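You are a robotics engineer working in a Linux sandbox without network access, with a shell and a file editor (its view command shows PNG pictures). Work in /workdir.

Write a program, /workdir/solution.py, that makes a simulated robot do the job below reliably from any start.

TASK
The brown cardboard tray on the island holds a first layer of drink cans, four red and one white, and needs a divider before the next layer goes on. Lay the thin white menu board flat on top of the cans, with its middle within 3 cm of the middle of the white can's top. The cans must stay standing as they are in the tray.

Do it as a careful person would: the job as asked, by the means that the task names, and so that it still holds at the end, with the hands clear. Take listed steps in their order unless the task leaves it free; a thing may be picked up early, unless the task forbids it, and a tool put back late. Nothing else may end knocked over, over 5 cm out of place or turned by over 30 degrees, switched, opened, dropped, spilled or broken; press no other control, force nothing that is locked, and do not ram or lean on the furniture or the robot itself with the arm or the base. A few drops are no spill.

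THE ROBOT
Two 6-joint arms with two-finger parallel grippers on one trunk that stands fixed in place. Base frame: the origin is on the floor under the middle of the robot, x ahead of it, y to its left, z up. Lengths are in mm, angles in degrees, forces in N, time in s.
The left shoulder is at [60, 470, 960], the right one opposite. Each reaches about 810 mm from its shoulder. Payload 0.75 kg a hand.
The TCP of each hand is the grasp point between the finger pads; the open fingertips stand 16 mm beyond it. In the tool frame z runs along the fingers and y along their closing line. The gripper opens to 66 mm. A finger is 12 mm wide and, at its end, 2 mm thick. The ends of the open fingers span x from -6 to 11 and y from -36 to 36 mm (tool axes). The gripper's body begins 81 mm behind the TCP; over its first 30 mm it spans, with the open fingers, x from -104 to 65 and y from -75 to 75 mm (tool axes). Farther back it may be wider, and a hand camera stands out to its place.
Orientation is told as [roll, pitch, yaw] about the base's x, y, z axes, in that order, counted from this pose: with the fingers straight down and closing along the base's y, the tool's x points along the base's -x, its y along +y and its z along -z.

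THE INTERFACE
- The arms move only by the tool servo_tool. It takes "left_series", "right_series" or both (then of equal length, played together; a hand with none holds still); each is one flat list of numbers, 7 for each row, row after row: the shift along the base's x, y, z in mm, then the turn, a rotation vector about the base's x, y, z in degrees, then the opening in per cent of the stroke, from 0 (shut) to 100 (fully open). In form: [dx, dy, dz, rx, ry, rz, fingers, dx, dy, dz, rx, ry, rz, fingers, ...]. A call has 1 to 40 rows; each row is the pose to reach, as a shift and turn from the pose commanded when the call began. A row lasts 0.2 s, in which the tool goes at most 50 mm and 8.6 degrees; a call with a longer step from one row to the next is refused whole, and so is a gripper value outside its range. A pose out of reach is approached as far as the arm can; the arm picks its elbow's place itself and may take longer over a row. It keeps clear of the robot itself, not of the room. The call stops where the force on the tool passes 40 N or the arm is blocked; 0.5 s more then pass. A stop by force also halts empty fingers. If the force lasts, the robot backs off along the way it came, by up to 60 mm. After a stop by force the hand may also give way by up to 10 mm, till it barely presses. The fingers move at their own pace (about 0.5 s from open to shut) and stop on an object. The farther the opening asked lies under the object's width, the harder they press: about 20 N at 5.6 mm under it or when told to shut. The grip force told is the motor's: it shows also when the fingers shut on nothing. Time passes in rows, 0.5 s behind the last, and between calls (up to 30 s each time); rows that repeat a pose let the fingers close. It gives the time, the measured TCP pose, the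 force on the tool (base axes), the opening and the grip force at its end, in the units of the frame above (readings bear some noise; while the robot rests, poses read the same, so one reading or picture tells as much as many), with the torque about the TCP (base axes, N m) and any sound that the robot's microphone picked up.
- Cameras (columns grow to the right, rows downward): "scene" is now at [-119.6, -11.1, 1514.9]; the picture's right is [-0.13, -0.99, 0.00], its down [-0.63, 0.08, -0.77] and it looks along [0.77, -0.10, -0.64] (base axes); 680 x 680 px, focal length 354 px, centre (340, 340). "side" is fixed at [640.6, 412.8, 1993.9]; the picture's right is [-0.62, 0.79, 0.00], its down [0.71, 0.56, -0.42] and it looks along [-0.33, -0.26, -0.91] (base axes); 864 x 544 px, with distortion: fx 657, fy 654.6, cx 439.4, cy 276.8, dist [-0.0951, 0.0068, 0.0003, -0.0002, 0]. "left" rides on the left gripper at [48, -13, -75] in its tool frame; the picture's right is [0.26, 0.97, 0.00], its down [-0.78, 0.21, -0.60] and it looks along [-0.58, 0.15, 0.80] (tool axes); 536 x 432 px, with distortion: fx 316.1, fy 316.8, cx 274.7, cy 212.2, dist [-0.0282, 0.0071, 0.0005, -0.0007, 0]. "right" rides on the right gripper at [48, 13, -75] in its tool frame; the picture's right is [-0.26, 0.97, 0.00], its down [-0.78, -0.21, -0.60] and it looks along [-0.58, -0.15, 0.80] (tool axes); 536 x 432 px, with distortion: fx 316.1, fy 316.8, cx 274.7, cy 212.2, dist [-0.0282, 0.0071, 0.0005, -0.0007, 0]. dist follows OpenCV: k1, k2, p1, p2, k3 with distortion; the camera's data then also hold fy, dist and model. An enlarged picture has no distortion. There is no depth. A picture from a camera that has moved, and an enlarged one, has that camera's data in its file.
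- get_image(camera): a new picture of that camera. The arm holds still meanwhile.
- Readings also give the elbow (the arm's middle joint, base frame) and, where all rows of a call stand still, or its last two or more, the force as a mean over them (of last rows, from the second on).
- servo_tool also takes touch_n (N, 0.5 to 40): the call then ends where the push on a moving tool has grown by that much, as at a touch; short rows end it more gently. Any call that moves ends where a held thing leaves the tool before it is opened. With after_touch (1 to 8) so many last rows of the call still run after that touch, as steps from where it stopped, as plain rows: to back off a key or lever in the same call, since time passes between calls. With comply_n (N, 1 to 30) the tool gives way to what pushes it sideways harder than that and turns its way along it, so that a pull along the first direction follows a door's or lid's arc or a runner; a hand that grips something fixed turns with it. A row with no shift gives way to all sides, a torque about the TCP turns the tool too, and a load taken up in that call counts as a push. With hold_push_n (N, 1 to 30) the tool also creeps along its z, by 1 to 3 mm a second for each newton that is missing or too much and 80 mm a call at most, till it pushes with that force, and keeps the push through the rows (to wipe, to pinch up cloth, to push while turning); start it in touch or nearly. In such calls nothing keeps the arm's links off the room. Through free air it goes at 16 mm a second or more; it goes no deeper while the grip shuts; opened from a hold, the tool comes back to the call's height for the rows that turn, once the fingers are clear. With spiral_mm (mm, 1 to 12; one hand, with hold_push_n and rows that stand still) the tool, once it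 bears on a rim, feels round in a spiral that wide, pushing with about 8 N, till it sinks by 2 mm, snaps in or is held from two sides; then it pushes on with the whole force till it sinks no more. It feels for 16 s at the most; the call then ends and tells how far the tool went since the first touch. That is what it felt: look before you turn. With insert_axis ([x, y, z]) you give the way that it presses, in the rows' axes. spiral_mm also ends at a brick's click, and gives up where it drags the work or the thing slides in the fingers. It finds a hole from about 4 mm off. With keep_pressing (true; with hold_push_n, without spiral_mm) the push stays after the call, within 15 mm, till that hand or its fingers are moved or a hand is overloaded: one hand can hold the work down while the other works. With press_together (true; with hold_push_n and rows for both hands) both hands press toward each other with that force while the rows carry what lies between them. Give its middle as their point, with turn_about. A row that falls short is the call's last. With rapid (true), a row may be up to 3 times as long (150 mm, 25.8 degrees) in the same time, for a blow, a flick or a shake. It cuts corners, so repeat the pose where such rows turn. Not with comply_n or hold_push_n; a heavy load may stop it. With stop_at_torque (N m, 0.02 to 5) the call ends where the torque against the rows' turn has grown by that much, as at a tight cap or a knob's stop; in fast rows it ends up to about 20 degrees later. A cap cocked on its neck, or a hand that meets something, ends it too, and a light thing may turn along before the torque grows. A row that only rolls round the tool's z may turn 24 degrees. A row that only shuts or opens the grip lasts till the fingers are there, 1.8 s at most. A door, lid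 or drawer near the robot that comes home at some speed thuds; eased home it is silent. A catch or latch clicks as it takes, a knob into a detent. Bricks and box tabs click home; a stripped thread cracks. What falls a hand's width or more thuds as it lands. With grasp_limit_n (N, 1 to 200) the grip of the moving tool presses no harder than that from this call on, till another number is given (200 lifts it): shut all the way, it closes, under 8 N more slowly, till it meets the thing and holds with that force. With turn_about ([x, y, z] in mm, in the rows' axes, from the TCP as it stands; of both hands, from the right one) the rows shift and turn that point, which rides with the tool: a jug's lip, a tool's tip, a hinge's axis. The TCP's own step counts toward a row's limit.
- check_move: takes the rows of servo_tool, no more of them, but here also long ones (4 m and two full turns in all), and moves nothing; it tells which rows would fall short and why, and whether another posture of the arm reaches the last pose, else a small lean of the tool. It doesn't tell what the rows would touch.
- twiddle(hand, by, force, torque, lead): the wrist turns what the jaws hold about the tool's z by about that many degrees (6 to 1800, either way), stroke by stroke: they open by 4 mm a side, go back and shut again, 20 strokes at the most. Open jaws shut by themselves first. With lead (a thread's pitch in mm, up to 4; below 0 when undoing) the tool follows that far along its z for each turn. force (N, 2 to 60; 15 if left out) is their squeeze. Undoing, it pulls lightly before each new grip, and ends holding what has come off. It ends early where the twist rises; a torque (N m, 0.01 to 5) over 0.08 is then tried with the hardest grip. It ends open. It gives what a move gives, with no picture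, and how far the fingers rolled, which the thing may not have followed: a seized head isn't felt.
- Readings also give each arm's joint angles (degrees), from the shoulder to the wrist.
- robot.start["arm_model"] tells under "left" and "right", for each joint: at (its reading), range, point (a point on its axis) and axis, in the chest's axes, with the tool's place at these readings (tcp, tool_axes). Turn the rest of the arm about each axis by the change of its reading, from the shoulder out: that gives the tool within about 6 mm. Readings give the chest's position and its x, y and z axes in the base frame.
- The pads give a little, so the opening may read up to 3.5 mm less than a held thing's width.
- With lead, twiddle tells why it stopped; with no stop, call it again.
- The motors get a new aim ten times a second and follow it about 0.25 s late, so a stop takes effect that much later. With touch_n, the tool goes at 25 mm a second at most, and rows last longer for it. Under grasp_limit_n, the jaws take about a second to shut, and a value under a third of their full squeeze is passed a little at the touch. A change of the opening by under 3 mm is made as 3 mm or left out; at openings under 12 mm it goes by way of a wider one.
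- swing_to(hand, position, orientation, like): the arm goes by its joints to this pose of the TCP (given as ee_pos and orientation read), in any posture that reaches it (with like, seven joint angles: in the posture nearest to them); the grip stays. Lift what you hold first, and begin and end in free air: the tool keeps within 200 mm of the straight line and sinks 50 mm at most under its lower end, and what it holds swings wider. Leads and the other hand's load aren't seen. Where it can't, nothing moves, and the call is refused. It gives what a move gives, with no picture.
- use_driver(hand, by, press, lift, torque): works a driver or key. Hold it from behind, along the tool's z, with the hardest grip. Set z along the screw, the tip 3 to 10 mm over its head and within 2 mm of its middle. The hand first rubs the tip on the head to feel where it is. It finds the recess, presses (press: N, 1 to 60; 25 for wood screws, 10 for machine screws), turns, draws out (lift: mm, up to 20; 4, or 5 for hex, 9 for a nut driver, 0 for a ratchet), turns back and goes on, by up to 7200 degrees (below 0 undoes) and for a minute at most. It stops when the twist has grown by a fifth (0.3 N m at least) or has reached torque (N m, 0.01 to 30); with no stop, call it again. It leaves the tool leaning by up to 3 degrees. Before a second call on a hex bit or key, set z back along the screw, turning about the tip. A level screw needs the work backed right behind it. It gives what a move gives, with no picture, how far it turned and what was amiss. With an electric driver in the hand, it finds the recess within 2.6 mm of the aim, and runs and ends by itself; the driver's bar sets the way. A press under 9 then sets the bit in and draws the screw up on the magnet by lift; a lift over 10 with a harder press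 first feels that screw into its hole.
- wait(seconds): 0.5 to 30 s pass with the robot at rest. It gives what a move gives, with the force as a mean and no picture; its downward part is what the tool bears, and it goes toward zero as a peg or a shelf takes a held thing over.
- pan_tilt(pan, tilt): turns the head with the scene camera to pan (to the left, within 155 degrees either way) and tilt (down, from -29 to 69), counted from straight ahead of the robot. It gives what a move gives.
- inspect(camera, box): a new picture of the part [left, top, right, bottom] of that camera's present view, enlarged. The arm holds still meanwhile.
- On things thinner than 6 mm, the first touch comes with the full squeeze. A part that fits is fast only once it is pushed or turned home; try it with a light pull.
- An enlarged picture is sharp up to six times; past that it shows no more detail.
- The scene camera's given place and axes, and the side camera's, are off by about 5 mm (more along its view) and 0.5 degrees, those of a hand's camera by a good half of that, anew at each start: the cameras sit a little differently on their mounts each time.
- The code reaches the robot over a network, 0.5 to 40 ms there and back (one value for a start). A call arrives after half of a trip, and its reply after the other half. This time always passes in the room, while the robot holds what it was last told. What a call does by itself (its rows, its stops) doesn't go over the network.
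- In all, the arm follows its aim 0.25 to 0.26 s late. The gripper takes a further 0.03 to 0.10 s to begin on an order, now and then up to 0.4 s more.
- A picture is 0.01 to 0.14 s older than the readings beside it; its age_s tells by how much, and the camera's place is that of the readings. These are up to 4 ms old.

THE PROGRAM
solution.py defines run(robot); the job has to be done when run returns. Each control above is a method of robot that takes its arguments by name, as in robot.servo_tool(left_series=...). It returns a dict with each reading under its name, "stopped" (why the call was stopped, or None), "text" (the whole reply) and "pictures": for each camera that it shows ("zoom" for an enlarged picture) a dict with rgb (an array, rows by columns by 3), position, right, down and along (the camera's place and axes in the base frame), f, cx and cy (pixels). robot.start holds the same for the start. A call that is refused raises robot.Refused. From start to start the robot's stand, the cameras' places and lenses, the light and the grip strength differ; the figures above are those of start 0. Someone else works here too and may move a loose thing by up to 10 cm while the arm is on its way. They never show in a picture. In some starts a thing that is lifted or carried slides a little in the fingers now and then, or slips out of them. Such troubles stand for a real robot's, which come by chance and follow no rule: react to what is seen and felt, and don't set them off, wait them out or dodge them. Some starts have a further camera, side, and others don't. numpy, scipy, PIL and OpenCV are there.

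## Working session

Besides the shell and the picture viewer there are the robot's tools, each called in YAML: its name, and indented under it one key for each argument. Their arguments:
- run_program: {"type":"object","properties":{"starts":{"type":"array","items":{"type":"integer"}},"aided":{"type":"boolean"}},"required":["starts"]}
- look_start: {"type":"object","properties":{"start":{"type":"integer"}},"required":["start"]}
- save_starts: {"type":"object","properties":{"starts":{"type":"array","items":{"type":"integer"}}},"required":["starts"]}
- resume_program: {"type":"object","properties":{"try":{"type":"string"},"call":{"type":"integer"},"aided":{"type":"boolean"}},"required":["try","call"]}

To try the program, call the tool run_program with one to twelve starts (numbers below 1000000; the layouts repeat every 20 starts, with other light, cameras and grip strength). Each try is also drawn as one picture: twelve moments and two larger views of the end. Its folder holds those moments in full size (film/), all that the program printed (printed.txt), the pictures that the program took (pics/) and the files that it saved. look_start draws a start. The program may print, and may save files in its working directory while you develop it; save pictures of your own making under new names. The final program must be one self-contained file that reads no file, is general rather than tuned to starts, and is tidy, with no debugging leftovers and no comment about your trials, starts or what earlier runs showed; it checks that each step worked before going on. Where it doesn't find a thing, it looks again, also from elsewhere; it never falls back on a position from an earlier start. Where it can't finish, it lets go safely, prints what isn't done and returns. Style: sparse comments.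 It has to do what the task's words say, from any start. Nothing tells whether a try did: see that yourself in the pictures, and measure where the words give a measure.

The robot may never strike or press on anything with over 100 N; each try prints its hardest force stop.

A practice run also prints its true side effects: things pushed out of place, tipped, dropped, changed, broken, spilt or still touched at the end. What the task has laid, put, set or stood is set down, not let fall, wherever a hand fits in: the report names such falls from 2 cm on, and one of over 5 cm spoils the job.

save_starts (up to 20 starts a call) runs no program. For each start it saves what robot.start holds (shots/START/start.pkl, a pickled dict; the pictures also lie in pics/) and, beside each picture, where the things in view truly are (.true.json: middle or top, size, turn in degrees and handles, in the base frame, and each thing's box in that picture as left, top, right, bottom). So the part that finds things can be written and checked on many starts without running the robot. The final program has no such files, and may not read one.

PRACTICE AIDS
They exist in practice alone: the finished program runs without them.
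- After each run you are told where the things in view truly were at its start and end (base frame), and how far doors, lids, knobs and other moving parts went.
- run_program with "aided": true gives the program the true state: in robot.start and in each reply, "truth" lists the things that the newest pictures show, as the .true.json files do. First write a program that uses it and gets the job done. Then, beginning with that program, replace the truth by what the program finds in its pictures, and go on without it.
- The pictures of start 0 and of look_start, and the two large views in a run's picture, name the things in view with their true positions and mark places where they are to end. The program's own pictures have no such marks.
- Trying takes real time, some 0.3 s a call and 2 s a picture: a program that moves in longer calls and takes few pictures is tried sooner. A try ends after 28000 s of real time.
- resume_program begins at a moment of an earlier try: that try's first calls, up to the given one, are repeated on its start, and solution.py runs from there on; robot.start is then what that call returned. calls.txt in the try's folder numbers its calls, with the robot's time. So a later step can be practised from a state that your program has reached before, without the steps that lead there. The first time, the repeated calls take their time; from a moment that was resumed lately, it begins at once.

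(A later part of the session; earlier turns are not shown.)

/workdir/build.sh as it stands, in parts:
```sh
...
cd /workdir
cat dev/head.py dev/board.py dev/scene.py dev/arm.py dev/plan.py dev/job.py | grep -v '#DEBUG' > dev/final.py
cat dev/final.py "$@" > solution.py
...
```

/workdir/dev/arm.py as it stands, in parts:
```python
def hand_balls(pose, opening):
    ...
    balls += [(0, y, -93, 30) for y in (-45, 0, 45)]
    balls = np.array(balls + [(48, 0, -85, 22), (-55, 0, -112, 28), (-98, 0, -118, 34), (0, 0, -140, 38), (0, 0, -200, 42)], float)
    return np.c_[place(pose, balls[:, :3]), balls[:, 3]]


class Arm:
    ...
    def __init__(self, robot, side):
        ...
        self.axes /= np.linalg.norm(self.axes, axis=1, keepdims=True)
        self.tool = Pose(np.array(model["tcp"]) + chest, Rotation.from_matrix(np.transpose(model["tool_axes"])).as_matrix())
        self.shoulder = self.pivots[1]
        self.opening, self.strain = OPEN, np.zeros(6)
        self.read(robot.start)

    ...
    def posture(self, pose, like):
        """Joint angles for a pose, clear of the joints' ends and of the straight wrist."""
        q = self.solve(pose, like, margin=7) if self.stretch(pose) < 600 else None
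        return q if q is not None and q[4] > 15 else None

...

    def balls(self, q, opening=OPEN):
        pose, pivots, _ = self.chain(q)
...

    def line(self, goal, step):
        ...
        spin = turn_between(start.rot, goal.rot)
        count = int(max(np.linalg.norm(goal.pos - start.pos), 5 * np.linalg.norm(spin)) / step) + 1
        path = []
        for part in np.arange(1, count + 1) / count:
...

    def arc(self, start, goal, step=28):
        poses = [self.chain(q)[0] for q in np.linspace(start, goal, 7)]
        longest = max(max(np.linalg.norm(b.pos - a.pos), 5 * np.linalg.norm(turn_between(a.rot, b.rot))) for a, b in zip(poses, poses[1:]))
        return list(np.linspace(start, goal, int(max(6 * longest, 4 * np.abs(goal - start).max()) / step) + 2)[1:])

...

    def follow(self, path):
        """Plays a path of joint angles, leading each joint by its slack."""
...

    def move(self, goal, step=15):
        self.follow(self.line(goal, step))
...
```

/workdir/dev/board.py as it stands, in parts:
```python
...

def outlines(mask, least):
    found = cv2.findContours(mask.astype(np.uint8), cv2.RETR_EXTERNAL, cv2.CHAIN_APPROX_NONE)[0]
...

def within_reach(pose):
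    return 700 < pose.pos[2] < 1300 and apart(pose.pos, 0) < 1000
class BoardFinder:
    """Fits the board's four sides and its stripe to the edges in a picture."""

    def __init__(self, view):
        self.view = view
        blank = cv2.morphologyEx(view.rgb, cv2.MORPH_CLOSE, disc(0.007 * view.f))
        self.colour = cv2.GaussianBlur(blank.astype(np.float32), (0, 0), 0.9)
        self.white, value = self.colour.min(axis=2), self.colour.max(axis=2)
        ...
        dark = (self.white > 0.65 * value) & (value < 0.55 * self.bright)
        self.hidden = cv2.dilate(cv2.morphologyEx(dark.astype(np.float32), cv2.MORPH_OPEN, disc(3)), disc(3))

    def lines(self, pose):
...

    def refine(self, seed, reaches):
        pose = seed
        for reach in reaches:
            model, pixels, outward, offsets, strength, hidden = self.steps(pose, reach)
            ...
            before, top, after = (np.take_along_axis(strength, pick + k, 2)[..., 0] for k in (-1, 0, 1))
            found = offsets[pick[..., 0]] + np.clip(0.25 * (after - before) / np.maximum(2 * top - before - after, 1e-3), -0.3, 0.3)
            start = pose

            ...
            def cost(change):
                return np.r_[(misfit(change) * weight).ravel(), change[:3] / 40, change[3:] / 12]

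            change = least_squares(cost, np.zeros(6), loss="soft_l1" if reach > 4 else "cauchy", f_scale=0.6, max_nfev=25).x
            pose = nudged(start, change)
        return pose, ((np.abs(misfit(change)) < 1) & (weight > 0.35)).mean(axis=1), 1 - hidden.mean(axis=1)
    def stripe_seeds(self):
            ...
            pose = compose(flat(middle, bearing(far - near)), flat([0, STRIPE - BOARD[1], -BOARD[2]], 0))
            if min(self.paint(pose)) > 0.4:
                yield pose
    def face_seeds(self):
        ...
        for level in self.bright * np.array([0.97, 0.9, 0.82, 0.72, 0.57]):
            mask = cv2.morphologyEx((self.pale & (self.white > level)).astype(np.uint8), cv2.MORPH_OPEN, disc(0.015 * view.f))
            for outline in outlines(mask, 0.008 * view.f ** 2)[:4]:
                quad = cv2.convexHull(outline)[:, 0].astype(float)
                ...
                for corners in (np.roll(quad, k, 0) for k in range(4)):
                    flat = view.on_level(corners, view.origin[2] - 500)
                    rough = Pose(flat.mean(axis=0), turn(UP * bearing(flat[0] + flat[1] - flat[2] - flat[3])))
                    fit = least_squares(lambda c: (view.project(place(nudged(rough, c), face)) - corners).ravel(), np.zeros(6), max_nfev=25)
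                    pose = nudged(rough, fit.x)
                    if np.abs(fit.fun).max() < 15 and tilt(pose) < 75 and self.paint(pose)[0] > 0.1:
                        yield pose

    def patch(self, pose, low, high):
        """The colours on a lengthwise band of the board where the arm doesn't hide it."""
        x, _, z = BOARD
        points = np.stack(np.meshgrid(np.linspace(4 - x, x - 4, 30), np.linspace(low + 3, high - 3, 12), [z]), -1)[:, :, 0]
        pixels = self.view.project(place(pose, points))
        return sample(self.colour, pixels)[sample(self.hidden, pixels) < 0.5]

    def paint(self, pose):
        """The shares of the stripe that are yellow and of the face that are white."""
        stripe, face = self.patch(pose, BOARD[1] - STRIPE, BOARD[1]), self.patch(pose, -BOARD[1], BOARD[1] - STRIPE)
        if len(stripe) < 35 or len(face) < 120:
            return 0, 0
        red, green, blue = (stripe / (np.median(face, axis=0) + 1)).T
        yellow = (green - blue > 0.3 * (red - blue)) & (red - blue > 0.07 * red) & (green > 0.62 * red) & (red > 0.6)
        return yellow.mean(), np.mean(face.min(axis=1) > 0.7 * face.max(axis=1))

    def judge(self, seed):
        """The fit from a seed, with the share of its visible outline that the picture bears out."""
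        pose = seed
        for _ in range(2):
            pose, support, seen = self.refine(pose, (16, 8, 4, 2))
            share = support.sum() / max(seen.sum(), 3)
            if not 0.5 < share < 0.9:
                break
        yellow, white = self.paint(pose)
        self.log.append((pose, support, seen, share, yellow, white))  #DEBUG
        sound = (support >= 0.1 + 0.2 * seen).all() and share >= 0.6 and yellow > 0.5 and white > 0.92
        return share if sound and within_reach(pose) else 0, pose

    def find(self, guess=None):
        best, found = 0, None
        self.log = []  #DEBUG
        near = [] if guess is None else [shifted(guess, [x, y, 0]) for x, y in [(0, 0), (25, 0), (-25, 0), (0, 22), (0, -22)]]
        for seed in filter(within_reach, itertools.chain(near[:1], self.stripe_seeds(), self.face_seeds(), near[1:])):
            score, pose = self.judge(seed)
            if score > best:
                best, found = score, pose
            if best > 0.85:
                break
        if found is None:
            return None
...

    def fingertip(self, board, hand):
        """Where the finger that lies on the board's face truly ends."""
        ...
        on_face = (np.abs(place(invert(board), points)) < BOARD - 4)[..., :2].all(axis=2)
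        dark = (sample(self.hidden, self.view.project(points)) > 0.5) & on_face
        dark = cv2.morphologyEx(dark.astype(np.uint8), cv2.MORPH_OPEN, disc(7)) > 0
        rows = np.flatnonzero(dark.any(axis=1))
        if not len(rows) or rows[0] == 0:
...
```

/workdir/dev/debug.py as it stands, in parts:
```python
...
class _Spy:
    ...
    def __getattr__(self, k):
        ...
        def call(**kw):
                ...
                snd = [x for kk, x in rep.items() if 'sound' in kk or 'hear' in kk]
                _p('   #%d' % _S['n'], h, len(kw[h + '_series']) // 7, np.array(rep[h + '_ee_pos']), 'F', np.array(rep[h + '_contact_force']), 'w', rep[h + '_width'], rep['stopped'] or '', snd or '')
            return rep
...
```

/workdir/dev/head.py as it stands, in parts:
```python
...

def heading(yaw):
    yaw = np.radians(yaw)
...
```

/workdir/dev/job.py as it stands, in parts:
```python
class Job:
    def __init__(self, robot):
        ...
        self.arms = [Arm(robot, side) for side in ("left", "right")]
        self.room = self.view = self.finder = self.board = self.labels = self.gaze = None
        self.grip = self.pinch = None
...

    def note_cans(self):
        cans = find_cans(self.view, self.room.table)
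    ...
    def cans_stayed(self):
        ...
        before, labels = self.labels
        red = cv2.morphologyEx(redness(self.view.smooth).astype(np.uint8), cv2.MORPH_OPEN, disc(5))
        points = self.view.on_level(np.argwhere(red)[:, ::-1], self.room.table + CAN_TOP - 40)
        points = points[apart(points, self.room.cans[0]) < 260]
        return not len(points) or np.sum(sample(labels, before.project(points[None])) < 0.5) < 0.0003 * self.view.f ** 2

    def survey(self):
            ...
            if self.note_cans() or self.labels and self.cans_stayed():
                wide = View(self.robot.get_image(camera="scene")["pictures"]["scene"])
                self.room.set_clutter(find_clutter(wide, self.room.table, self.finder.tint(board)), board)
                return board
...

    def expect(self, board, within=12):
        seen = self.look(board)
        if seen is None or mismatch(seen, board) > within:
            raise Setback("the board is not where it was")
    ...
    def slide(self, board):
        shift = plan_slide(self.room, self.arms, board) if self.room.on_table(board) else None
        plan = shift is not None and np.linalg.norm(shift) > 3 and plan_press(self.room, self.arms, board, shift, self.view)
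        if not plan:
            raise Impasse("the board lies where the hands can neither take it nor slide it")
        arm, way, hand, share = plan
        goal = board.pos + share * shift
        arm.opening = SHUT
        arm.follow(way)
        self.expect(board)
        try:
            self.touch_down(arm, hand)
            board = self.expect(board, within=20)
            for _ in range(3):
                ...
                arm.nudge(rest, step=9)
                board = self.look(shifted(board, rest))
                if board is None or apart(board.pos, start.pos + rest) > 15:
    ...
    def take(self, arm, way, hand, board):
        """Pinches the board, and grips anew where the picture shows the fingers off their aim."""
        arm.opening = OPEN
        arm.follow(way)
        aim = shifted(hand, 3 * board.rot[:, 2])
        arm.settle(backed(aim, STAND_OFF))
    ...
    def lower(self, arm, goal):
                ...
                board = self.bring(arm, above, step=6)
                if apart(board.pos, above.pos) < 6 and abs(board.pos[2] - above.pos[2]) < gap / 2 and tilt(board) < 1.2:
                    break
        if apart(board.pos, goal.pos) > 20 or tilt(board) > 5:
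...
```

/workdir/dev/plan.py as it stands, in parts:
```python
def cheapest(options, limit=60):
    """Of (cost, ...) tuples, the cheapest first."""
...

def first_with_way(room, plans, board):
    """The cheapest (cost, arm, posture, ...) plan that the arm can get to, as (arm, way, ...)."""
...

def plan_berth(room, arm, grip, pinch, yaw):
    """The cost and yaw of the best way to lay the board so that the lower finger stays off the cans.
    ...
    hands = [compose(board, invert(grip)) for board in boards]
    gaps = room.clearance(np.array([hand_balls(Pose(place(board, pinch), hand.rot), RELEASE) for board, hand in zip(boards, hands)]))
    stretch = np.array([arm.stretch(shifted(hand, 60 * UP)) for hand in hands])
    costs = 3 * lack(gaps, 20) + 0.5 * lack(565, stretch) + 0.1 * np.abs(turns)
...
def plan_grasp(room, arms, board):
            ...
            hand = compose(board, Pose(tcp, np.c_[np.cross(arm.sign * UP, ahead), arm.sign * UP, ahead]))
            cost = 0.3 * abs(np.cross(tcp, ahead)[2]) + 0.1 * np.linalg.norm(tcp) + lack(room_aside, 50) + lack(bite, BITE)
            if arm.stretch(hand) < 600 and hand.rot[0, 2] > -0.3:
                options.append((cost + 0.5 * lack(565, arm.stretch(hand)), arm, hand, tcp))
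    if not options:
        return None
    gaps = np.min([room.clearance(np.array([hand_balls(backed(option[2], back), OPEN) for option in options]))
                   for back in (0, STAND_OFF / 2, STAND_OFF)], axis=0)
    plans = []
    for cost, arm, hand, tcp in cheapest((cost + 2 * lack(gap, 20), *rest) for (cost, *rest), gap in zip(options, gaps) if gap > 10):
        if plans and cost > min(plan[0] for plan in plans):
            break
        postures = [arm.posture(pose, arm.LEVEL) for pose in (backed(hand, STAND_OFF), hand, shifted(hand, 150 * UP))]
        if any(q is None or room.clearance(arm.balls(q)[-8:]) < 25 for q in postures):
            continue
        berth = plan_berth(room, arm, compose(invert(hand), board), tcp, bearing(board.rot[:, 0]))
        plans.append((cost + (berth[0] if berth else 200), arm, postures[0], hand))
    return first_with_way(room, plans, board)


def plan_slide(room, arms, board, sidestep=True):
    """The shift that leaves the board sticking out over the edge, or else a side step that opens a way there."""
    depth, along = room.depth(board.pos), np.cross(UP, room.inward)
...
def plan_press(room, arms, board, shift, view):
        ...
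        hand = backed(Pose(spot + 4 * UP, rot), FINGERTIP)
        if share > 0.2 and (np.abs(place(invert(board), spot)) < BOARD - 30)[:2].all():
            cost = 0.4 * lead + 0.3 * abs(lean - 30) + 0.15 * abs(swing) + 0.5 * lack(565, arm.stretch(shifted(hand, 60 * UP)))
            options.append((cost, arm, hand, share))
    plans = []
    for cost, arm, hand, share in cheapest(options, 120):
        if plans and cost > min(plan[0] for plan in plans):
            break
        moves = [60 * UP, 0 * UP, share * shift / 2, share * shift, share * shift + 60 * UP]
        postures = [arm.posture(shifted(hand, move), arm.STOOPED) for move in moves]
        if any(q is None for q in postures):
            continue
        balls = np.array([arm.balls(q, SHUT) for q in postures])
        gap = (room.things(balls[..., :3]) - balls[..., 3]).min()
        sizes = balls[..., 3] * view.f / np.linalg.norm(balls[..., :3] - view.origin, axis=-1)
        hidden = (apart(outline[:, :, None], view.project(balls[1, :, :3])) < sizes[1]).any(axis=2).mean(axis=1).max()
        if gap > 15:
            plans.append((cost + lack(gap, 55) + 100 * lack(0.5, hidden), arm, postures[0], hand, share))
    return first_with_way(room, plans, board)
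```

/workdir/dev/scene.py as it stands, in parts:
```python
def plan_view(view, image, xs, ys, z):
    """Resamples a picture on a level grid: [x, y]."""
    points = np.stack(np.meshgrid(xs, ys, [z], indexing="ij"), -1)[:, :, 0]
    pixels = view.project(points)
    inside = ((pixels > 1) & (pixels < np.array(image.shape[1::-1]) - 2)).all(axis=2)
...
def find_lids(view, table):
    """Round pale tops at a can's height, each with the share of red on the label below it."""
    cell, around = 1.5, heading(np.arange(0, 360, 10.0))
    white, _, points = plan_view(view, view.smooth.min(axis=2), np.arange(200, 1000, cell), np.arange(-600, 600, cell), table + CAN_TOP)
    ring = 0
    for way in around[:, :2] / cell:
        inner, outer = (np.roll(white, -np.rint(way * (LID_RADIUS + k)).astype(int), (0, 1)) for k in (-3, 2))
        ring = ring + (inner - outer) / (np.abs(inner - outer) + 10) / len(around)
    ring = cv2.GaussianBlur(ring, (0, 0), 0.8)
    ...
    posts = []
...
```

View /workdir/pics/b.png

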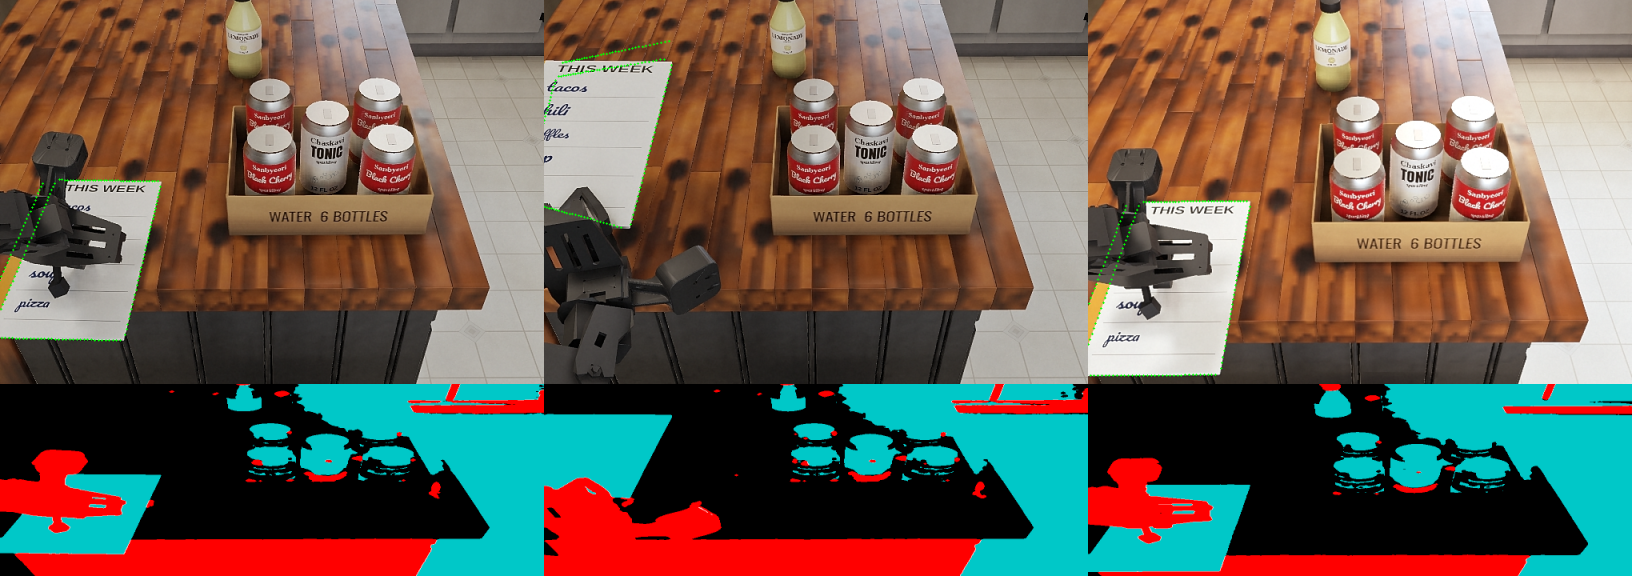

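View /workdir/pics/a.png

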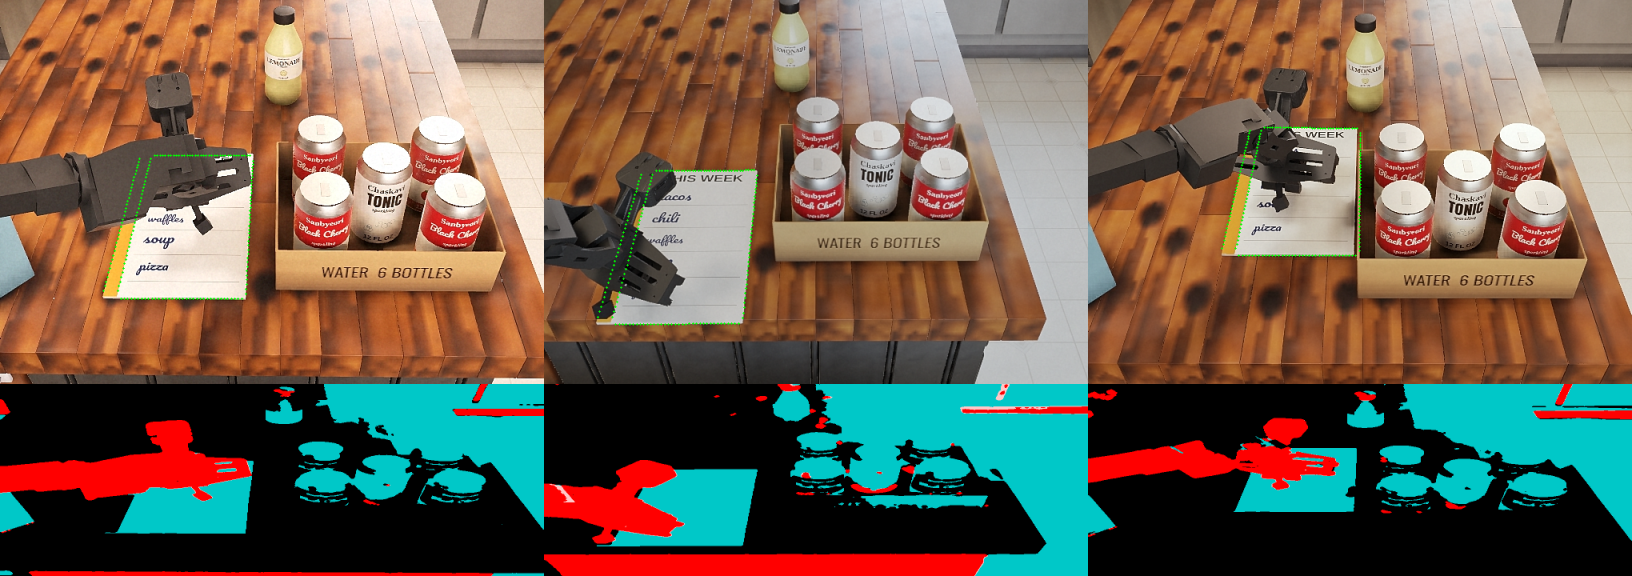

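```bash
cd /workdir && cp -r dev dev_bak1 && python3 - <<'E'
import re
def sub(f, a, b):
    s=open(f).read(); assert s.count(a)==1,(f,a,s.count(a)); open(f,'w').write(s.replace(a,b))
B='dev/board.py'
sub(B,'''def within_reach(pose):''','''def around(pose):
    return [shifted(pose, [x, y, 0]) for x, y in [(0, 0), (25, 0), (-25, 0), (0, 22), (0, -22)]]


def within_reach(pose):''')
sub(B,'''    """Fits the board's four sides and its stripe to the edges in a picture."""
''','''    """Fits the board's four sides and its stripe to the edges in a picture."""

    # how readily a fit shifts (mm) and turns (degrees)
    FREE = np.array([40, 40, 40, 12, 12, 12])
    SLIDING = np.array([40, 40, 0.02, 0.01, 0.01, 12])
''')
sub(B,'''    def refine(self, seed, reaches):
        pose = seed
        for reach in reaches:''','''    def refine(self, seed, play):
        """The fitted pose, and for each line the shares of it that are borne out and that show."""
        pose = seed
        for reach in (16, 8, 4, 2):''')
sub(B,'''            found = offsets[pick[..., 0]] + np.clip(0.25 * (after - before) / np.maximum(2 * top - before - after, 1e-3), -0.3, 0.3)
''','''            between = 0.25 * (after - before) / np.maximum(2 * top - before - after, 1e-3)
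            found = offsets[pick[..., 0]] + np.clip(between, -0.3, 0.3)
''')
sub(B,'''change[:3] / 40, change[3:] / 12]

            change = least_squares(cost, np.zeros(6), loss="soft_l1" if reach > 4 else "cauchy", f_scale=0.6, max_nfev=25).x
''','''change / play]

            loss = "soft_l1" if reach > 4 else "cauchy"
            change = least_squares(cost, np.zeros(6), loss=loss, f_scale=0.6, max_nfev=25).x
''')
sub(B,'''            mask = cv2.morphologyEx((self.pale & (self.white > level)).astype(np.uint8), cv2.MORPH_OPEN, disc(0.015 * view.f))
''','''            mask = opened(self.pale & (self.white > level), 0.015 * view.f)
''')
sub(B,'''        self.hidden = cv2.dilate(cv2.morphologyEx(dark.astype(np.float32), cv2.MORPH_OPEN, disc(3)), disc(3))
''','''        self.hidden = cv2.dilate(opened(dark, 3), disc(3)).astype(np.float32)
''')
sub(B,'''        dark = (sample(self.hidden, self.view.project(points)) > 0.5) & on_face
        dark = cv2.morphologyEx(dark.astype(np.uint8), cv2.MORPH_OPEN, disc(7)) > 0
''','''        dark = opened((sample(self.hidden, self.view.project(points)) > 0.5) & on_face, 7) > 0
''')
sub(B,'''                    flat = view.on_level(corners, view.origin[2] - 500)
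                    rough = Pose(flat.mean(axis=0), turn(UP * bearing(flat[0] + flat[1] - flat[2] - flat[3])))
                    fit = least_squares(lambda c: (view.project(place(nudged(rough, c), face)) - corners).ravel(), np.zeros(6), max_nfev=25)
''','''                    spots = view.on_level(corners, view.origin[2] - 500)
                    rough = flat(spots.mean(axis=0), bearing(spots[0] + spots[1] - spots[2] - spots[3]))
                    fit = least_squares(lambda c: (view.project(place(nudged(rough, c), face)) - corners).ravel(),
                                        np.zeros(6), max_nfev=25)
''')
sub(B,'''self.paint(pose)[0] > 0.1''','''self.yellow_share(pose) > 0.1''')
sub(B,'''            if min(self.paint(pose)) > 0.4:''','''            if self.yellow_share(pose) > 0.4 and self.white_share(pose) > 0.4:''')
s=open(B).read()
i=s.index('    def patch(self'); j=s.index('    def fingertip(self')
s=s[:i]+'''    def patch(self, pose, low, high):
        """The colours on a lengthwise band of the board where the arm doesn't hide it."""
        x, _, z = BOARD
        pixels = self.view.project(place(pose, level_grid(np.linspace(4 - x, x - 4, 30), np.linspace(low, high, 12), z)))
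        return sample(self.colour, pixels)[sample(self.hidden, pixels) < 0.5]

    def face(self, pose):
        return self.patch(pose, 3 - BOARD[1], BOARD[1] - STRIPE - 3)

    def stripe(self, pose):
        return self.patch(pose, BOARD[1] - STRIPE + 3, BOARD[1] - 3)

    def tint(self, pose):
        return np.median(self.face(pose), axis=0)

    def white_share(self, pose):
        face = self.face(pose)
        return np.mean(face.min(axis=1) > 0.7 * face.max(axis=1)) if len(face) >= 120 else 0

    def yellow_share(self, pose):
        stripe = self.stripe(pose)
        if len(stripe) < 35 or len(self.face(pose)) < 120:
            return 0
        red, green, blue = (stripe / (self.tint(pose) + 1)).T
        warm = red - blue
        return np.mean((green - blue > 0.3 * warm) & (warm > 0.07 * red) & (green > 0.62 * red) & (red > 0.6))

    def yellowness(self, pose):
        _, green, blue = self.stripe(pose).T
        return np.median(green - blue)

    def judge(self, seed):
        """The fit from a seed, with the share of its visible outline that the picture bears out."""
        pose = seed
        for _ in range(2):
            pose, support, seen = self.refine(pose, self.FREE)
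            share = support.sum() / max(seen.sum(), 3)
            if not 0.5 < share < 0.9:
                break
        self.log.append((pose, support, seen, share, self.yellow_share(pose), self.white_share(pose)))  #DEBUG
        sound = (support >= 0.1 + 0.2 * seen).all() and share >= 0.6 and within_reach(pose)
        return share if sound and self.yellow_share(pose) > 0.5 and self.white_share(pose) > 0.92 else 0, pose

    def find(self, guess=None):
        best, found = 0, None
        self.log = []  #DEBUG
        near = [] if guess is None else around(guess)
        for seed in filter(within_reach, itertools.chain(near[:1], self.stripe_seeds(), self.face_seeds(), near[1:])):
            score, pose = self.judge(seed)
            if score > best:
                best, found = score, pose
            if best > 0.85:
                break
        if found is None:
            return None
        # cardboard beside the plain side can pass for the stripe
        score, twin = self.judge(compose(found, flat([0, -STRIPE, 0], 180)))
        return max([found, twin] if score else [found], key=self.yellowness)

    def track(self, guess):
        """A board that lies on the top near a guess; one end and one side of it suffice."""
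        for seed in around(guess):
            pose, support, seen = self.refine(seed, self.SLIDING)
            fixed = support[:2].max() > 0.4 and support[2:].max() > 0.4
            if fixed and (support >= 0.6 * seen - 0.15).all() and self.white_share(pose) > 0.92:
                return pose
        return self.find(guess)

'''+s[j:]
open(B,'w').write(s)
H='dev/head.py'
sub(H,'''def outlines(mask, least):''','''def opened(mask, size):
    return cv2.morphologyEx(mask.astype(np.uint8), cv2.MORPH_OPEN, disc(size))


def level_grid(xs, ys, z):
    return np.stack(np.meshgrid(xs, ys, [z], indexing="ij"), -1)[:, :, 0]


def outlines(mask, least):''')
S='dev/scene.py'
sub(S,'''    points = np.stack(np.meshgrid(xs, ys, [z], indexing="ij"), -1)[:, :, 0]
''','''    points = level_grid(xs, ys, z)
''')
sub(S,'''    white, _, points = plan_view(view, view.smooth.min(axis=2), np.arange(200, 1000, cell), np.arange(-600, 600, cell), table + CAN_TOP)
    ring = 0
    for way in around[:, :2] / cell:
''','''    xs, ys = np.arange(200, 1000, cell), np.arange(-600, 600, cell)
    white, _, points = plan_view(view, view.smooth.min(axis=2), xs, ys, table + CAN_TOP)
    ring = 0
    for way in spokes[:, :2] / cell:
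''')
sub(S,'cell, around = 1.5','cell, spokes = 1.5')
sub(S,'len(around)','len(spokes)')
sub(S,'''    mask = cv2.morphologyEx(cv2.morphologyEx(foreign.astype(np.uint8), cv2.MORPH_OPEN, disc(5)), cv2.MORPH_CLOSE, disc(7))
''','''    mask = cv2.morphologyEx(opened(foreign, 5), cv2.MORPH_CLOSE, disc(7))
''')
A='dev/arm.py'
sub(A,'''    balls = np.array(balls + [(48, 0, -85, 22), (-55, 0, -112, 28), (-98, 0, -118, 34), (0, 0, -140, 38), (0, 0, -200, 42)], float)
''','''    balls += [(48, 0, -85, 22), (-55, 0, -112, 28), (-98, 0, -118, 34), (0, 0, -140, 38), (0, 0, -200, 42)]
    balls = np.array(balls, float)
''')
sub(A,'''        self.tool = Pose(np.array(model["tcp"]) + chest, Rotation.from_matrix(np.transpose(model["tool_axes"])).as_matrix())
''','''        tool = Rotation.from_matrix(np.transpose(model["tool_axes"])).as_matrix()
        self.tool = Pose(np.array(model["tcp"]) + chest, tool)
''')
sub(A,'''self.opening, self.strain = OPEN, np.zeros(6)
''','''self.opening, self.strain, self.tried = OPEN, np.zeros(6), []
''')
sub(A,'''        """Joint angles for a pose, clear of the joints' ends and of the straight wrist."""
        q = self.solve(pose, like, margin=7) if self.stretch(pose) < 600 else None
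''','''        """Joint angles for a pose, clear of the shoulder, the joints' ends and the straight wrist."""
        q = self.solve(pose, like, margin=7) if 160 < self.stretch(pose) < 600 else None
''')
sub(A,'''    def balls(self, q''','''    def has_tried(self, pose):
        return any(np.linalg.norm(pose.pos - old.pos) < 35 and angle_between(pose, old) < 13 for old in self.tried)

    def balls(self, q''')
sub(A,'''        longest = max(max(np.linalg.norm(b.pos - a.pos), 5 * np.linalg.norm(turn_between(a.rot, b.rot))) for a, b in zip(poses, poses[1:]))
''','''        longest = max(map(travel, poses, poses[1:]))
''')
sub(A,'''        count = int(max(np.linalg.norm(goal.pos - start.pos), 5 * np.linalg.norm(spin)) / step) + 1
''','''        count = int(travel(start, goal) / step) + 1
''')
s=open(A).read()
i=s.index('    def follow(self'); j=s.index('    def move(self')
s=s[:i]+'''    def series(self, path):
        """The rows for a path of joint angles, each joint led by its slack, and the lead at their end."""
        last, strain, rows = self.q, self.strain, []
        origin = self.chain(last + self.slack(last) * strain)[0]
        for q in path:
            strain, last = np.clip(strain + (q - last) / 0.3, -1, 1), q
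            pose = self.chain(q + self.slack(q) * strain)[0]
            rows += [*(pose.pos - origin.pos), *turn_between(origin.rot, pose.rot), self.opening]
        return {self.side + "_series": [float(x) for x in rows]}, strain

    def can_follow(self, path):
        picks = np.unique(np.linspace(0, len(path) - 1, 40).astype(int))
        return "fall short" not in self.robot.check_move(**self.series([path[i] for i in picks])[0])["text"]

    def follow(self, path):
        for part in (path[first:first + 40] for first in range(0, len(path), 40)):
            start, (series, strain) = self.q, self.series(part)
            reply = self.robot.servo_tool(**series)
            self.read(reply)
            stuck = np.abs(self.q - start) < 0.15
            self.strain = np.clip(strain + stuck * (part[-1] - self.q) / self.slack(part[-1]), -1, 1)
            if reply["stopped"]:
                self.strain = np.zeros(6)
                raise Setback(f"the {self.side} arm was stopped: {reply['stopped']}")

'''+s[j:]
open(A,'w').write(s)
sub(H,'''def heading(yaw):''','''def angle_between(a, b):
    return np.linalg.norm(turn_between(a.rot, b.rot))


def travel(a, b):
    """The length of a move, with a degree counted as 5 mm."""
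    return max(np.linalg.norm(b.pos - a.pos), 5 * angle_between(a, b))


def heading(yaw):''')
P='dev/plan.py'
s=open(P).read()
i=s.index('def first_with_way'); j=s.index('def plan_berth')
s=s[:i]+'''def worked_out(options, work_out):
    """Yields plans by rising cost; an option's cost is the least that its plan can have."""
    plans = []
    for option in cheapest(options, 120):
        while plans and plans[0][0] <= option[0]:
            yield plans.pop(0)
        plan = work_out(*option)
        if plan:
            plans = cheapest(plans + [plan], 120)
    yield from plans


def first_feasible(room, plans, board):
    """The first untried (cost, arm, postures, hand, ...) plan that the arm can do, as (arm, way, hand, ...)."""
    for _, arm, postures, hand, *rest in itertools.islice((p for p in plans if not p[1].has_tried(p[3])), 8):
        way = plan_way(room, arm, postures[0], board)
        if way and arm.can_follow(way + postures[1:]):
            return (arm, way, hand, *rest)
        arm.tried.append(hand)
    return None


'''+s[j:]
open(P,'w').write(s)
sub(P,'def cheapest(options, limit=60):','def cheapest(options, limit):')
sub(P,'''    gaps = room.clearance(np.array([hand_balls(Pose(place(board, pinch), hand.rot), RELEASE) for board, hand in zip(boards, hands)]))
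''','''    true_hands = [Pose(place(board, pinch), hand.rot) for board, hand in zip(boards, hands)]
    gaps = room.clearance(np.array([hand_balls(hand, RELEASE) for hand in true_hands]))
''')
s=open(P).read()
i=s.index('            cost = 0.3 * abs(np.cross'); j=s.index('def plan_slide')
s=s[:i]+'''            cost = 0.3 * abs(np.cross(tcp, ahead)[2]) + 0.1 * np.linalg.norm(tcp)
            cost += lack(room_aside, 50) + lack(bite, BITE) + 0.5 * lack(565, arm.stretch(hand))
            if arm.stretch(hand) < 600 and hand.rot[0, 2] > -0.3 and not arm.has_tried(hand):
                options.append((cost, arm, hand, tcp))
    if not options:
        return None
    gaps = np.min([room.clearance(np.array([hand_balls(backed(option[2], back), OPEN) for option in options]))
                   for back in (0, STAND_OFF / 2, STAND_OFF)], axis=0)
    options = [(cost + 2 * lack(gap, 20), *rest) for (cost, *rest), gap in zip(options, gaps) if gap > 10]

    def work_out(cost, arm, hand, tcp):
        postures = [arm.posture(pose, arm.LEVEL) for pose in (backed(hand, STAND_OFF), hand, shifted(hand, 150 * UP))]
        if any(q is None or room.clearance(arm.balls(q)[-8:]) < 25 for q in postures):
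            return None
        berth = plan_berth(room, arm, compose(invert(hand), board), tcp, bearing(board.rot[:, 0]))
        return cost + (berth[0] if berth else 200), arm, postures, hand

    return first_feasible(room, worked_out(options, work_out), board)


'''+s[j:]
i=s.index('        if share > 0.2 and')
s=s[:i]+'''        if share > 0.2 and (np.abs(place(invert(board), spot)) < BOARD - 30)[:2].all():
            cost = 0.4 * lead + 0.3 * abs(lean - 30) + 0.15 * abs(swing)
            options.append((cost + 0.5 * lack(565, arm.stretch(shifted(hand, 60 * UP))), arm, hand, share))

    def work_out(cost, arm, hand, share):
        moves = [60 * UP, 0 * UP, share * shift / 2, share * shift, share * shift + 60 * UP]
        postures = [arm.posture(shifted(hand, move), arm.STOOPED) for move in moves]
        if any(q is None for q in postures):
            return None
        balls = np.array([arm.balls(q, SHUT) for q in postures])
        gap = (room.things(balls[..., :3]) - balls[..., 3]).min()
        sizes = balls[1, :, 3] * view.f / np.linalg.norm(balls[1, :, :3] - view.origin, axis=-1)
        hidden = (apart(outline[:, :, None], view.project(balls[1, :, :3])) < sizes).any(axis=2).mean(axis=1).max()
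        return (cost + lack(gap, 55) + 100 * lack(0.5, hidden), arm, postures, hand, share) if gap > 15 else None

    return first_feasible(room, worked_out(options, work_out), board)


'''
open(P,'w').write(s)
J='dev/job.py'
s=open(J).read()
i=s.index('        self.room = self.view'); j=s.index('    def note_cans')
s=s[:i]+'''        self.gaze = self.wide = self.view = self.finder = None
        self.room = self.labels = self.board = self.grip = self.pinch = None

    def aim(self, gaze):
        if gaze != self.gaze:
            self.robot.pan_tilt(pan=gaze[0], tilt=gaze[1])
            self.gaze = gaze
        self.wide = View(self.robot.get_image(camera="scene")["pictures"]["scene"])

    def window(self, guess):
        """The middle of the head's picture, shifted as far as it takes to hold the board."""
        middle, half = self.wide.centre, 0.44 * self.wide.f
        if guess is not None:
            outline = self.wide.project(rim(guess).reshape(-1, 3))
            middle = np.clip(middle, outline.max(axis=0) - 0.9 * half, outline.min(axis=0) + 0.9 * half)
        middle = np.clip(middle, half + 1, np.array(self.wide.rgb.shape[1::-1]) - half - 1)
        return [int(x) + side * int(half) for side in (-1, 1) for x in middle]

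    def look(self, guess=None, sliding=False):
        self.view = View(self.robot.inspect(camera="scene", box=self.window(guess))["pictures"]["zoom"])
        self.finder = BoardFinder(self.view)
        board = self.finder.track(guess) if sliding else self.finder.find(guess)
        if board is not None:
            self.board = board
        return board

'''+s[j:]
open(J,'w').write(s)
sub(J,'''        red = cv2.morphologyEx(redness(self.view.smooth).astype(np.uint8), cv2.MORPH_OPEN, disc(5))
''','''        red = opened(redness(self.view.smooth), 5)
''')
sub(J,'''        return not len(points) or np.sum(sample(labels, before.project(points[None])) < 0.5) < 0.0003 * self.view.f ** 2
''','''        strays = np.sum(sample(labels, before.project(points[None])) < 0.5) if len(points) else 0
        return strays < 0.0003 * self.view.f ** 2
''')
sub(J,'''                wide = View(self.robot.get_image(camera="scene")["pictures"]["scene"])
                self.room.set_clutter(find_clutter(wide,''','''                self.room.set_clutter(find_clutter(self.wide,''')
sub(J,'''    def expect(self, board, within=12):
        seen = self.look(board)
''','''    def expect(self, board, within=12, sliding=False):
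        seen = self.look(board, sliding)
''')
sub(J,'''        shift = plan_slide(self.room, self.arms, board) if self.room.on_table(board) else None
        plan = shift is not None and np.linalg.norm(shift) > 3 and plan_press(self.room, self.arms, board, shift, self.view)
''','''        shift = plan_slide(self.room, self.arms, board) if self.room.on_table(board) else None
        useful = shift is not None and np.linalg.norm(shift) > 3
        plan = useful and plan_press(self.room, self.arms, board, shift, self.view)
''')
sub(J,'''        arm.opening = SHUT
        arm.follow(way)
        self.expect(board)
''','''        arm.tried.append(hand)
        arm.opening = SHUT
        arm.follow(way)
        self.expect(board, sliding=True)
''')
sub(J,'self.expect(board, within=20)','self.expect(board, within=20, sliding=True)')
sub(J,'self.look(shifted(board, rest))','self.look(shifted(board, rest), sliding=True)')
sub(J,'''        arm.opening = OPEN
        arm.follow(way)
''','''        arm.tried.append(hand)
        arm.opening = OPEN
        arm.follow(way)
''')
sub(J,'''                if apart(board.pos, above.pos) < 6 and abs(board.pos[2] - above.pos[2]) < gap / 2 and tilt(board) < 1.2:
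''','''                error = board.pos - above.pos
                if apart(error, 0) < 6 and abs(error[2]) < gap / 2 and tilt(board) < 1.2:
''')
D='dev/debug.py'
sub(D,"rep['stopped'] or '', snd or '')","rep['stopped'] or '', snd or '', [str(x)[:110] for kk, x in rep.items() if 'out of reach' in kk] or '')\n            if k == 'check_move': _p('   check', rep['text'][:150])")
E
./build.sh && awk 'length>120 {print FILENAME": "FNR": "length}' solution.py; python3 dev/t6.py '011_start1*' 2>&1 | tail -5 | cut -c1-600
```

```text
984 solution.py
solution.py: 256: 121
solution.py: 351: 136
solution.py: 410: 122
solution.py: 476: 131
solution.py: 495: 124
solution.py: 553: 139
solution.py: 646: 133
solution.py: 667: 123
solution.py: 675: 133
solution.py: 717: 127
solution.py: 824: 124
  File "/workdir/dev/t6.py", line 10, in <module>
    t=time.time();F=BoardFinder(View(pic(f)));b=F.find();T+=time.time()-t;n+=1
                    ~~~~~~~~~~~^^^^^^^^^^^^^^
  File "<string>", line 155, in __init__
NameError: name 'opened' is not defined. Did you mean: 'open'?Traceback (most recent call last):
  File "<stdin>", line 128, in <module>
  File "<stdin>", line 3, in sub
AssertionError: ('dev/head.py', 'def outlines(mask, least):', 0)
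```

```bash
cd /workdir && python3 - <<'E'
def sub(f, a, b):
    s=open(f).read(); assert s.count(a)==1,(f,a,s.count(a)); open(f,'w').write(s.replace(a,b))
H='dev/head.py'
sub('dev/board.py','''def outlines(mask, least):''','''def opened(mask, size):
    return cv2.morphologyEx(mask.astype(np.uint8), cv2.MORPH_OPEN, disc(size))


def level_grid(xs, ys, z):
    return np.stack(np.meshgrid(xs, ys, [z], indexing="ij"), -1)[:, :, 0]


def outlines(mask, least):''')
S='dev/scene.py'
sub(S,'''    points = np.stack(np.meshgrid(xs, ys, [z], indexing="ij"), -1)[:, :, 0]
''','''    points = level_grid(xs, ys, z)
''')
sub(S,'''    white, _, points = plan_view(view, view.smooth.min(axis=2), np.arange(200, 1000, cell), np.arange(-600, 600, cell), table + CAN_TOP)
    ring = 0
    for way in around[:, :2] / cell:
''','''    xs, ys = np.arange(200, 1000, cell), np.arange(-600, 600, cell)
    white, _, points = plan_view(view, view.smooth.min(axis=2), xs, ys, table + CAN_TOP)
    ring = 0
    for way in spokes[:, :2] / cell:
''')
sub(S,'cell, around = 1.5','cell, spokes = 1.5')
sub(S,'len(around)','len(spokes)')
sub(S,'''    mask = cv2.morphologyEx(cv2.morphologyEx(foreign.astype(np.uint8), cv2.MORPH_OPEN, disc(5)), cv2.MORPH_CLOSE, disc(7))
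''','''    mask = cv2.morphologyEx(opened(foreign, 5), cv2.MORPH_CLOSE, disc(7))
''')
A='dev/arm.py'
sub(A,'''    balls = np.array(balls + [(48, 0, -85, 22), (-55, 0, -112, 28), (-98, 0, -118, 34), (0, 0, -140, 38), (0, 0, -200, 42)], float)
''','''    balls += [(48, 0, -85, 22), (-55, 0, -112, 28), (-98, 0, -118, 34), (0, 0, -140, 38), (0, 0, -200, 42)]
    balls = np.array(balls, float)
''')
sub(A,'''        self.tool = Pose(np.array(model["tcp"]) + chest, Rotation.from_matrix(np.transpose(model["tool_axes"])).as_matrix())
''','''        tool = Rotation.from_matrix(np.transpose(model["tool_axes"])).as_matrix()
        self.tool = Pose(np.array(model["tcp"]) + chest, tool)
''')
sub(A,'''self.opening, self.strain = OPEN, np.zeros(6)
''','''self.opening, self.strain, self.tried = OPEN, np.zeros(6), []
''')
sub(A,'''        """Joint angles for a pose, clear of the joints' ends and of the straight wrist."""
        q = self.solve(pose, like, margin=7) if self.stretch(pose) < 600 else None
''','''        """Joint angles for a pose, clear of the shoulder, the joints' ends and the straight wrist."""
        q = self.solve(pose, like, margin=7) if 160 < self.stretch(pose) < 600 else None
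''')
sub(A,'''    def balls(self, q''','''    def has_tried(self, pose):
        return any(np.linalg.norm(pose.pos - old.pos) < 35 and angle_between(pose, old) < 13 for old in self.tried)

    def balls(self, q''')
sub(A,'''        longest = max(max(np.linalg.norm(b.pos - a.pos), 5 * np.linalg.norm(turn_between(a.rot, b.rot))) for a, b in zip(poses, poses[1:]))
''','''        longest = max(map(travel, poses, poses[1:]))
''')
sub(A,'''        count = int(max(np.linalg.norm(goal.pos - start.pos), 5 * np.linalg.norm(spin)) / step) + 1
''','''        count = int(travel(start, goal) / step) + 1
''')
s=open(A).read()
i=s.index('    def follow(self'); j=s.index('    def move(self')
s=s[:i]+'''    def series(self, path):
        """The rows for a path of joint angles, each joint led by its slack, and the lead at their end."""
        last, strain, rows = self.q, self.strain, []
        origin = self.chain(last + self.slack(last) * strain)[0]
        for q in path:
            strain, last = np.clip(strain + (q - last) / 0.3, -1, 1), q
            pose = self.chain(q + self.slack(q) * strain)[0]
            rows += [*(pose.pos - origin.pos), *turn_between(origin.rot, pose.rot), self.opening]
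        return {self.side + "_series": [float(x) for x in rows]}, strain

    def can_follow(self, path):
        picks = np.unique(np.linspace(0, len(path) - 1, 40).astype(int))
        return "fall short" not in self.robot.check_move(**self.series([path[i] for i in picks])[0])["text"]

    def follow(self, path):
        for part in (path[first:first + 40] for first in range(0, len(path), 40)):
            start, (series, strain) = self.q, self.series(part)
            reply = self.robot.servo_tool(**series)
            self.read(reply)
            stuck = np.abs(self.q - start) < 0.15
            self.strain = np.clip(strain + stuck * (part[-1] - self.q) / self.slack(part[-1]), -1, 1)
            if reply["stopped"]:
                self.strain = np.zeros(6)
                raise Setback(f"the {self.side} arm was stopped: {reply['stopped']}")

'''+s[j:]
open(A,'w').write(s)
sub(H,'''def heading(yaw):''','''def angle_between(a, b):
    return np.linalg.norm(turn_between(a.rot, b.rot))


def travel(a, b):
    """The length of a move, with a degree counted as 5 mm."""
    return max(np.linalg.norm(b.pos - a.pos), 5 * angle_between(a, b))


def heading(yaw):''')
P='dev/plan.py'
s=open(P).read()
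i=s.index('def first_with_way'); j=s.index('def plan_berth')
s=s[:i]+'''def worked_out(options, work_out):
    """Yields plans by rising cost; an option's cost is the least that its plan can have."""
    plans = []
    for option in cheapest(options, 120):
        while plans and plans[0][0] <= option[0]:
            yield plans.pop(0)
        plan = work_out(*option)
        if plan:
            plans = cheapest(plans + [plan], 120)
    yield from plans


def first_feasible(room, plans, board):
    """The first untried (cost, arm, postures, hand, ...) plan that the arm can do, as (arm, way, hand, ...)."""
    for _, arm, postures, hand, *rest in itertools.islice((p for p in plans if not p[1].has_tried(p[3])), 8):
        way = plan_way(room, arm, postures[0], board)
        if way and arm.can_follow(way + postures[1:]):
            return (arm, way, hand, *rest)
        arm.tried.append(hand)
    return None


'''+s[j:]
open(P,'w').write(s)
sub(P,'def cheapest(options, limit=60):','def cheapest(options, limit):')
sub(P,'''    gaps = room.clearance(np.array([hand_balls(Pose(place(board, pinch), hand.rot), RELEASE) for board, hand in zip(boards, hands)]))
''','''    true_hands = [Pose(place(board, pinch), hand.rot) for board, hand in zip(boards, hands)]
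    gaps = room.clearance(np.array([hand_balls(hand, RELEASE) for hand in true_hands]))
''')
s=open(P).read()
i=s.index('            cost = 0.3 * abs(np.cross'); j=s.index('def plan_slide')
s=s[:i]+'''            cost = 0.3 * abs(np.cross(tcp, ahead)[2]) + 0.1 * np.linalg.norm(tcp)
            cost += lack(room_aside, 50) + lack(bite, BITE) + 0.5 * lack(565, arm.stretch(hand))
            if arm.stretch(hand) < 600 and hand.rot[0, 2] > -0.3 and not arm.has_tried(hand):
                options.append((cost, arm, hand, tcp))
    if not options:
        return None
    gaps = np.min([room.clearance(np.array([hand_balls(backed(option[2], back), OPEN) for option in options]))
                   for back in (0, STAND_OFF / 2, STAND_OFF)], axis=0)
    options = [(cost + 2 * lack(gap, 20), *rest) for (cost, *rest), gap in zip(options, gaps) if gap > 10]

    def work_out(cost, arm, hand, tcp):
        postures = [arm.posture(pose, arm.LEVEL) for pose in (backed(hand, STAND_OFF), hand, shifted(hand, 150 * UP))]
        if any(q is None or room.clearance(arm.balls(q)[-8:]) < 25 for q in postures):
            return None
        berth = plan_berth(room, arm, compose(invert(hand), board), tcp, bearing(board.rot[:, 0]))
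        return cost + (berth[0] if berth else 200), arm, postures, hand

    return first_feasible(room, worked_out(options, work_out), board)


'''+s[j:]
i=s.index('        if share > 0.2 and')
s=s[:i]+'''        if share > 0.2 and (np.abs(place(invert(board), spot)) < BOARD - 30)[:2].all():
            cost = 0.4 * lead + 0.3 * abs(lean - 30) + 0.15 * abs(swing)
            options.append((cost + 0.5 * lack(565, arm.stretch(shifted(hand, 60 * UP))), arm, hand, share))

    def work_out(cost, arm, hand, share):
        moves = [60 * UP, 0 * UP, share * shift / 2, share * shift, share * shift + 60 * UP]
        postures = [arm.posture(shifted(hand, move), arm.STOOPED) for move in moves]
        if any(q is None for q in postures):
            return None
        balls = np.array([arm.balls(q, SHUT) for q in postures])
        gap = (room.things(balls[..., :3]) - balls[..., 3]).min()
        sizes = balls[1, :, 3] * view.f / np.linalg.norm(balls[1, :, :3] - view.origin, axis=-1)
        hidden = (apart(outline[:, :, None], view.project(balls[1, :, :3])) < sizes).any(axis=2).mean(axis=1).max()
        return (cost + lack(gap, 55) + 100 * lack(0.5, hidden), arm, postures, hand, share) if gap > 15 else None

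    return first_feasible(room, worked_out(options, work_out), board)


'''
open(P,'w').write(s)
J='dev/job.py'
s=open(J).read()
i=s.index('        self.room = self.view'); j=s.index('    def note_cans')
s=s[:i]+'''        self.gaze = self.wide = self.view = self.finder = None
        self.room = self.labels = self.board = self.grip = self.pinch = None

    def aim(self, gaze):
        if gaze != self.gaze:
            self.robot.pan_tilt(pan=gaze[0], tilt=gaze[1])
            self.gaze = gaze
        self.wide = View(self.robot.get_image(camera="scene")["pictures"]["scene"])

    def window(self, guess):
        """The middle of the head's picture, shifted as far as it takes to hold the board."""
        middle, half = self.wide.centre, 0.44 * self.wide.f
        if guess is not None:
            outline = self.wide.project(rim(guess).reshape(-1, 3))
            middle = np.clip(middle, outline.max(axis=0) - 0.9 * half, outline.min(axis=0) + 0.9 * half)
        middle = np.clip(middle, half + 1, np.array(self.wide.rgb.shape[1::-1]) - half - 1)
        return [int(x) + side * int(half) for side in (-1, 1) for x in middle]

    def look(self, guess=None, sliding=False):
        self.view = View(self.robot.inspect(camera="scene", box=self.window(guess))["pictures"]["zoom"])
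        self.finder = BoardFinder(self.view)
        board = self.finder.track(guess) if sliding else self.finder.find(guess)
        if board is not None:
            self.board = board
        return board

'''+s[j:]
open(J,'w').write(s)
sub(J,'''        red = cv2.morphologyEx(redness(self.view.smooth).astype(np.uint8), cv2.MORPH_OPEN, disc(5))
''','''        red = opened(redness(self.view.smooth), 5)
''')
sub(J,'''        return not len(points) or np.sum(sample(labels, before.project(points[None])) < 0.5) < 0.0003 * self.view.f ** 2
''','''        strays = np.sum(sample(labels, before.project(points[None])) < 0.5) if len(points) else 0
        return strays < 0.0003 * self.view.f ** 2
''')
sub(J,'''                wide = View(self.robot.get_image(camera="scene")["pictures"]["scene"])
                self.room.set_clutter(find_clutter(wide,''','''                self.room.set_clutter(find_clutter(self.wide,''')
sub(J,'''    def expect(self, board, within=12):
        seen = self.look(board)
''','''    def expect(self, board, within=12, sliding=False):
        seen = self.look(board, sliding)
''')
sub(J,'''        plan = shift is not None and np.linalg.norm(shift) > 3 and plan_press(self.room, self.arms, board, shift, self.view)
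''','''        useful = shift is not None and np.linalg.norm(shift) > 3
        plan = useful and plan_press(self.room, self.arms, board, shift, self.view)
''')
sub(J,'''        arm.opening = SHUT
        arm.follow(way)
        self.expect(board)
''','''        arm.tried.append(hand)
        arm.opening = SHUT
        arm.follow(way)
        self.expect(board, sliding=True)
''')
sub(J,'self.expect(board, within=20)','self.expect(board, within=20, sliding=True)')
sub(J,'self.look(shifted(board, rest))','self.look(shifted(board, rest), sliding=True)')
sub(J,'''        arm.opening = OPEN
        arm.follow(way)
''','''        arm.tried.append(hand)
        arm.opening = OPEN
        arm.follow(way)
''')
sub(J,'''                if apart(board.pos, above.pos) < 6 and abs(board.pos[2] - above.pos[2]) < gap / 2 and tilt(board) < 1.2:
''','''                error = board.pos - above.pos
                if apart(error, 0) < 6 and abs(error[2]) < gap / 2 and tilt(board) < 1.2:
''')
D='dev/debug.py'
sub(D,"rep['stopped'] or '', snd or '')","rep['stopped'] or '', snd or '', [str(x)[:110] for kk, x in rep.items() if 'out of reach' in kk] or '')\n            if k == 'check_move': _p('   check', rep['text'][:150])")
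E
./build.sh && awk 'length>120 {print FILENAME": "FNR": "length}' solution.py; python3 dev/t6.py '011_start1*' 2>&1 | tail -5 | cut -c1-600; cat runs/013_start29/pics/037_zoom.json; echo; cat runs/013_start29/pics/00[5-7]_scene.json
```

```text
1040 solution.py
solution.py: 273: 121
103 first 0 t 0.3043000443467816 none 13 1041/018 120/009 120/016 120/024 16/009 16/036 17/018 17/021 18/008 18/016 18/019 19/008 19/019 
wrong []
{"position": [-122.4, 0.1, 1508.0], "right": [0.0015, -1.0, 0.0], "down": [-0.6949, -0.001, -0.7191], "along": [0.7191, 0.0011, -0.6949], "f": 770.4, "cx": 341.2, "cy": 341.2, "age_s": 0.118}
{"position": [-122.4, 0.1, 1508.0], "right": [0.0015, -1.0, 0.0], "down": [-0.6949, -0.001, -0.7191], "along": [0.7191, 0.0011, -0.6949], "f": 334.2, "cx": 340.0, "cy": 340.0, "age_s": 0.131}
```

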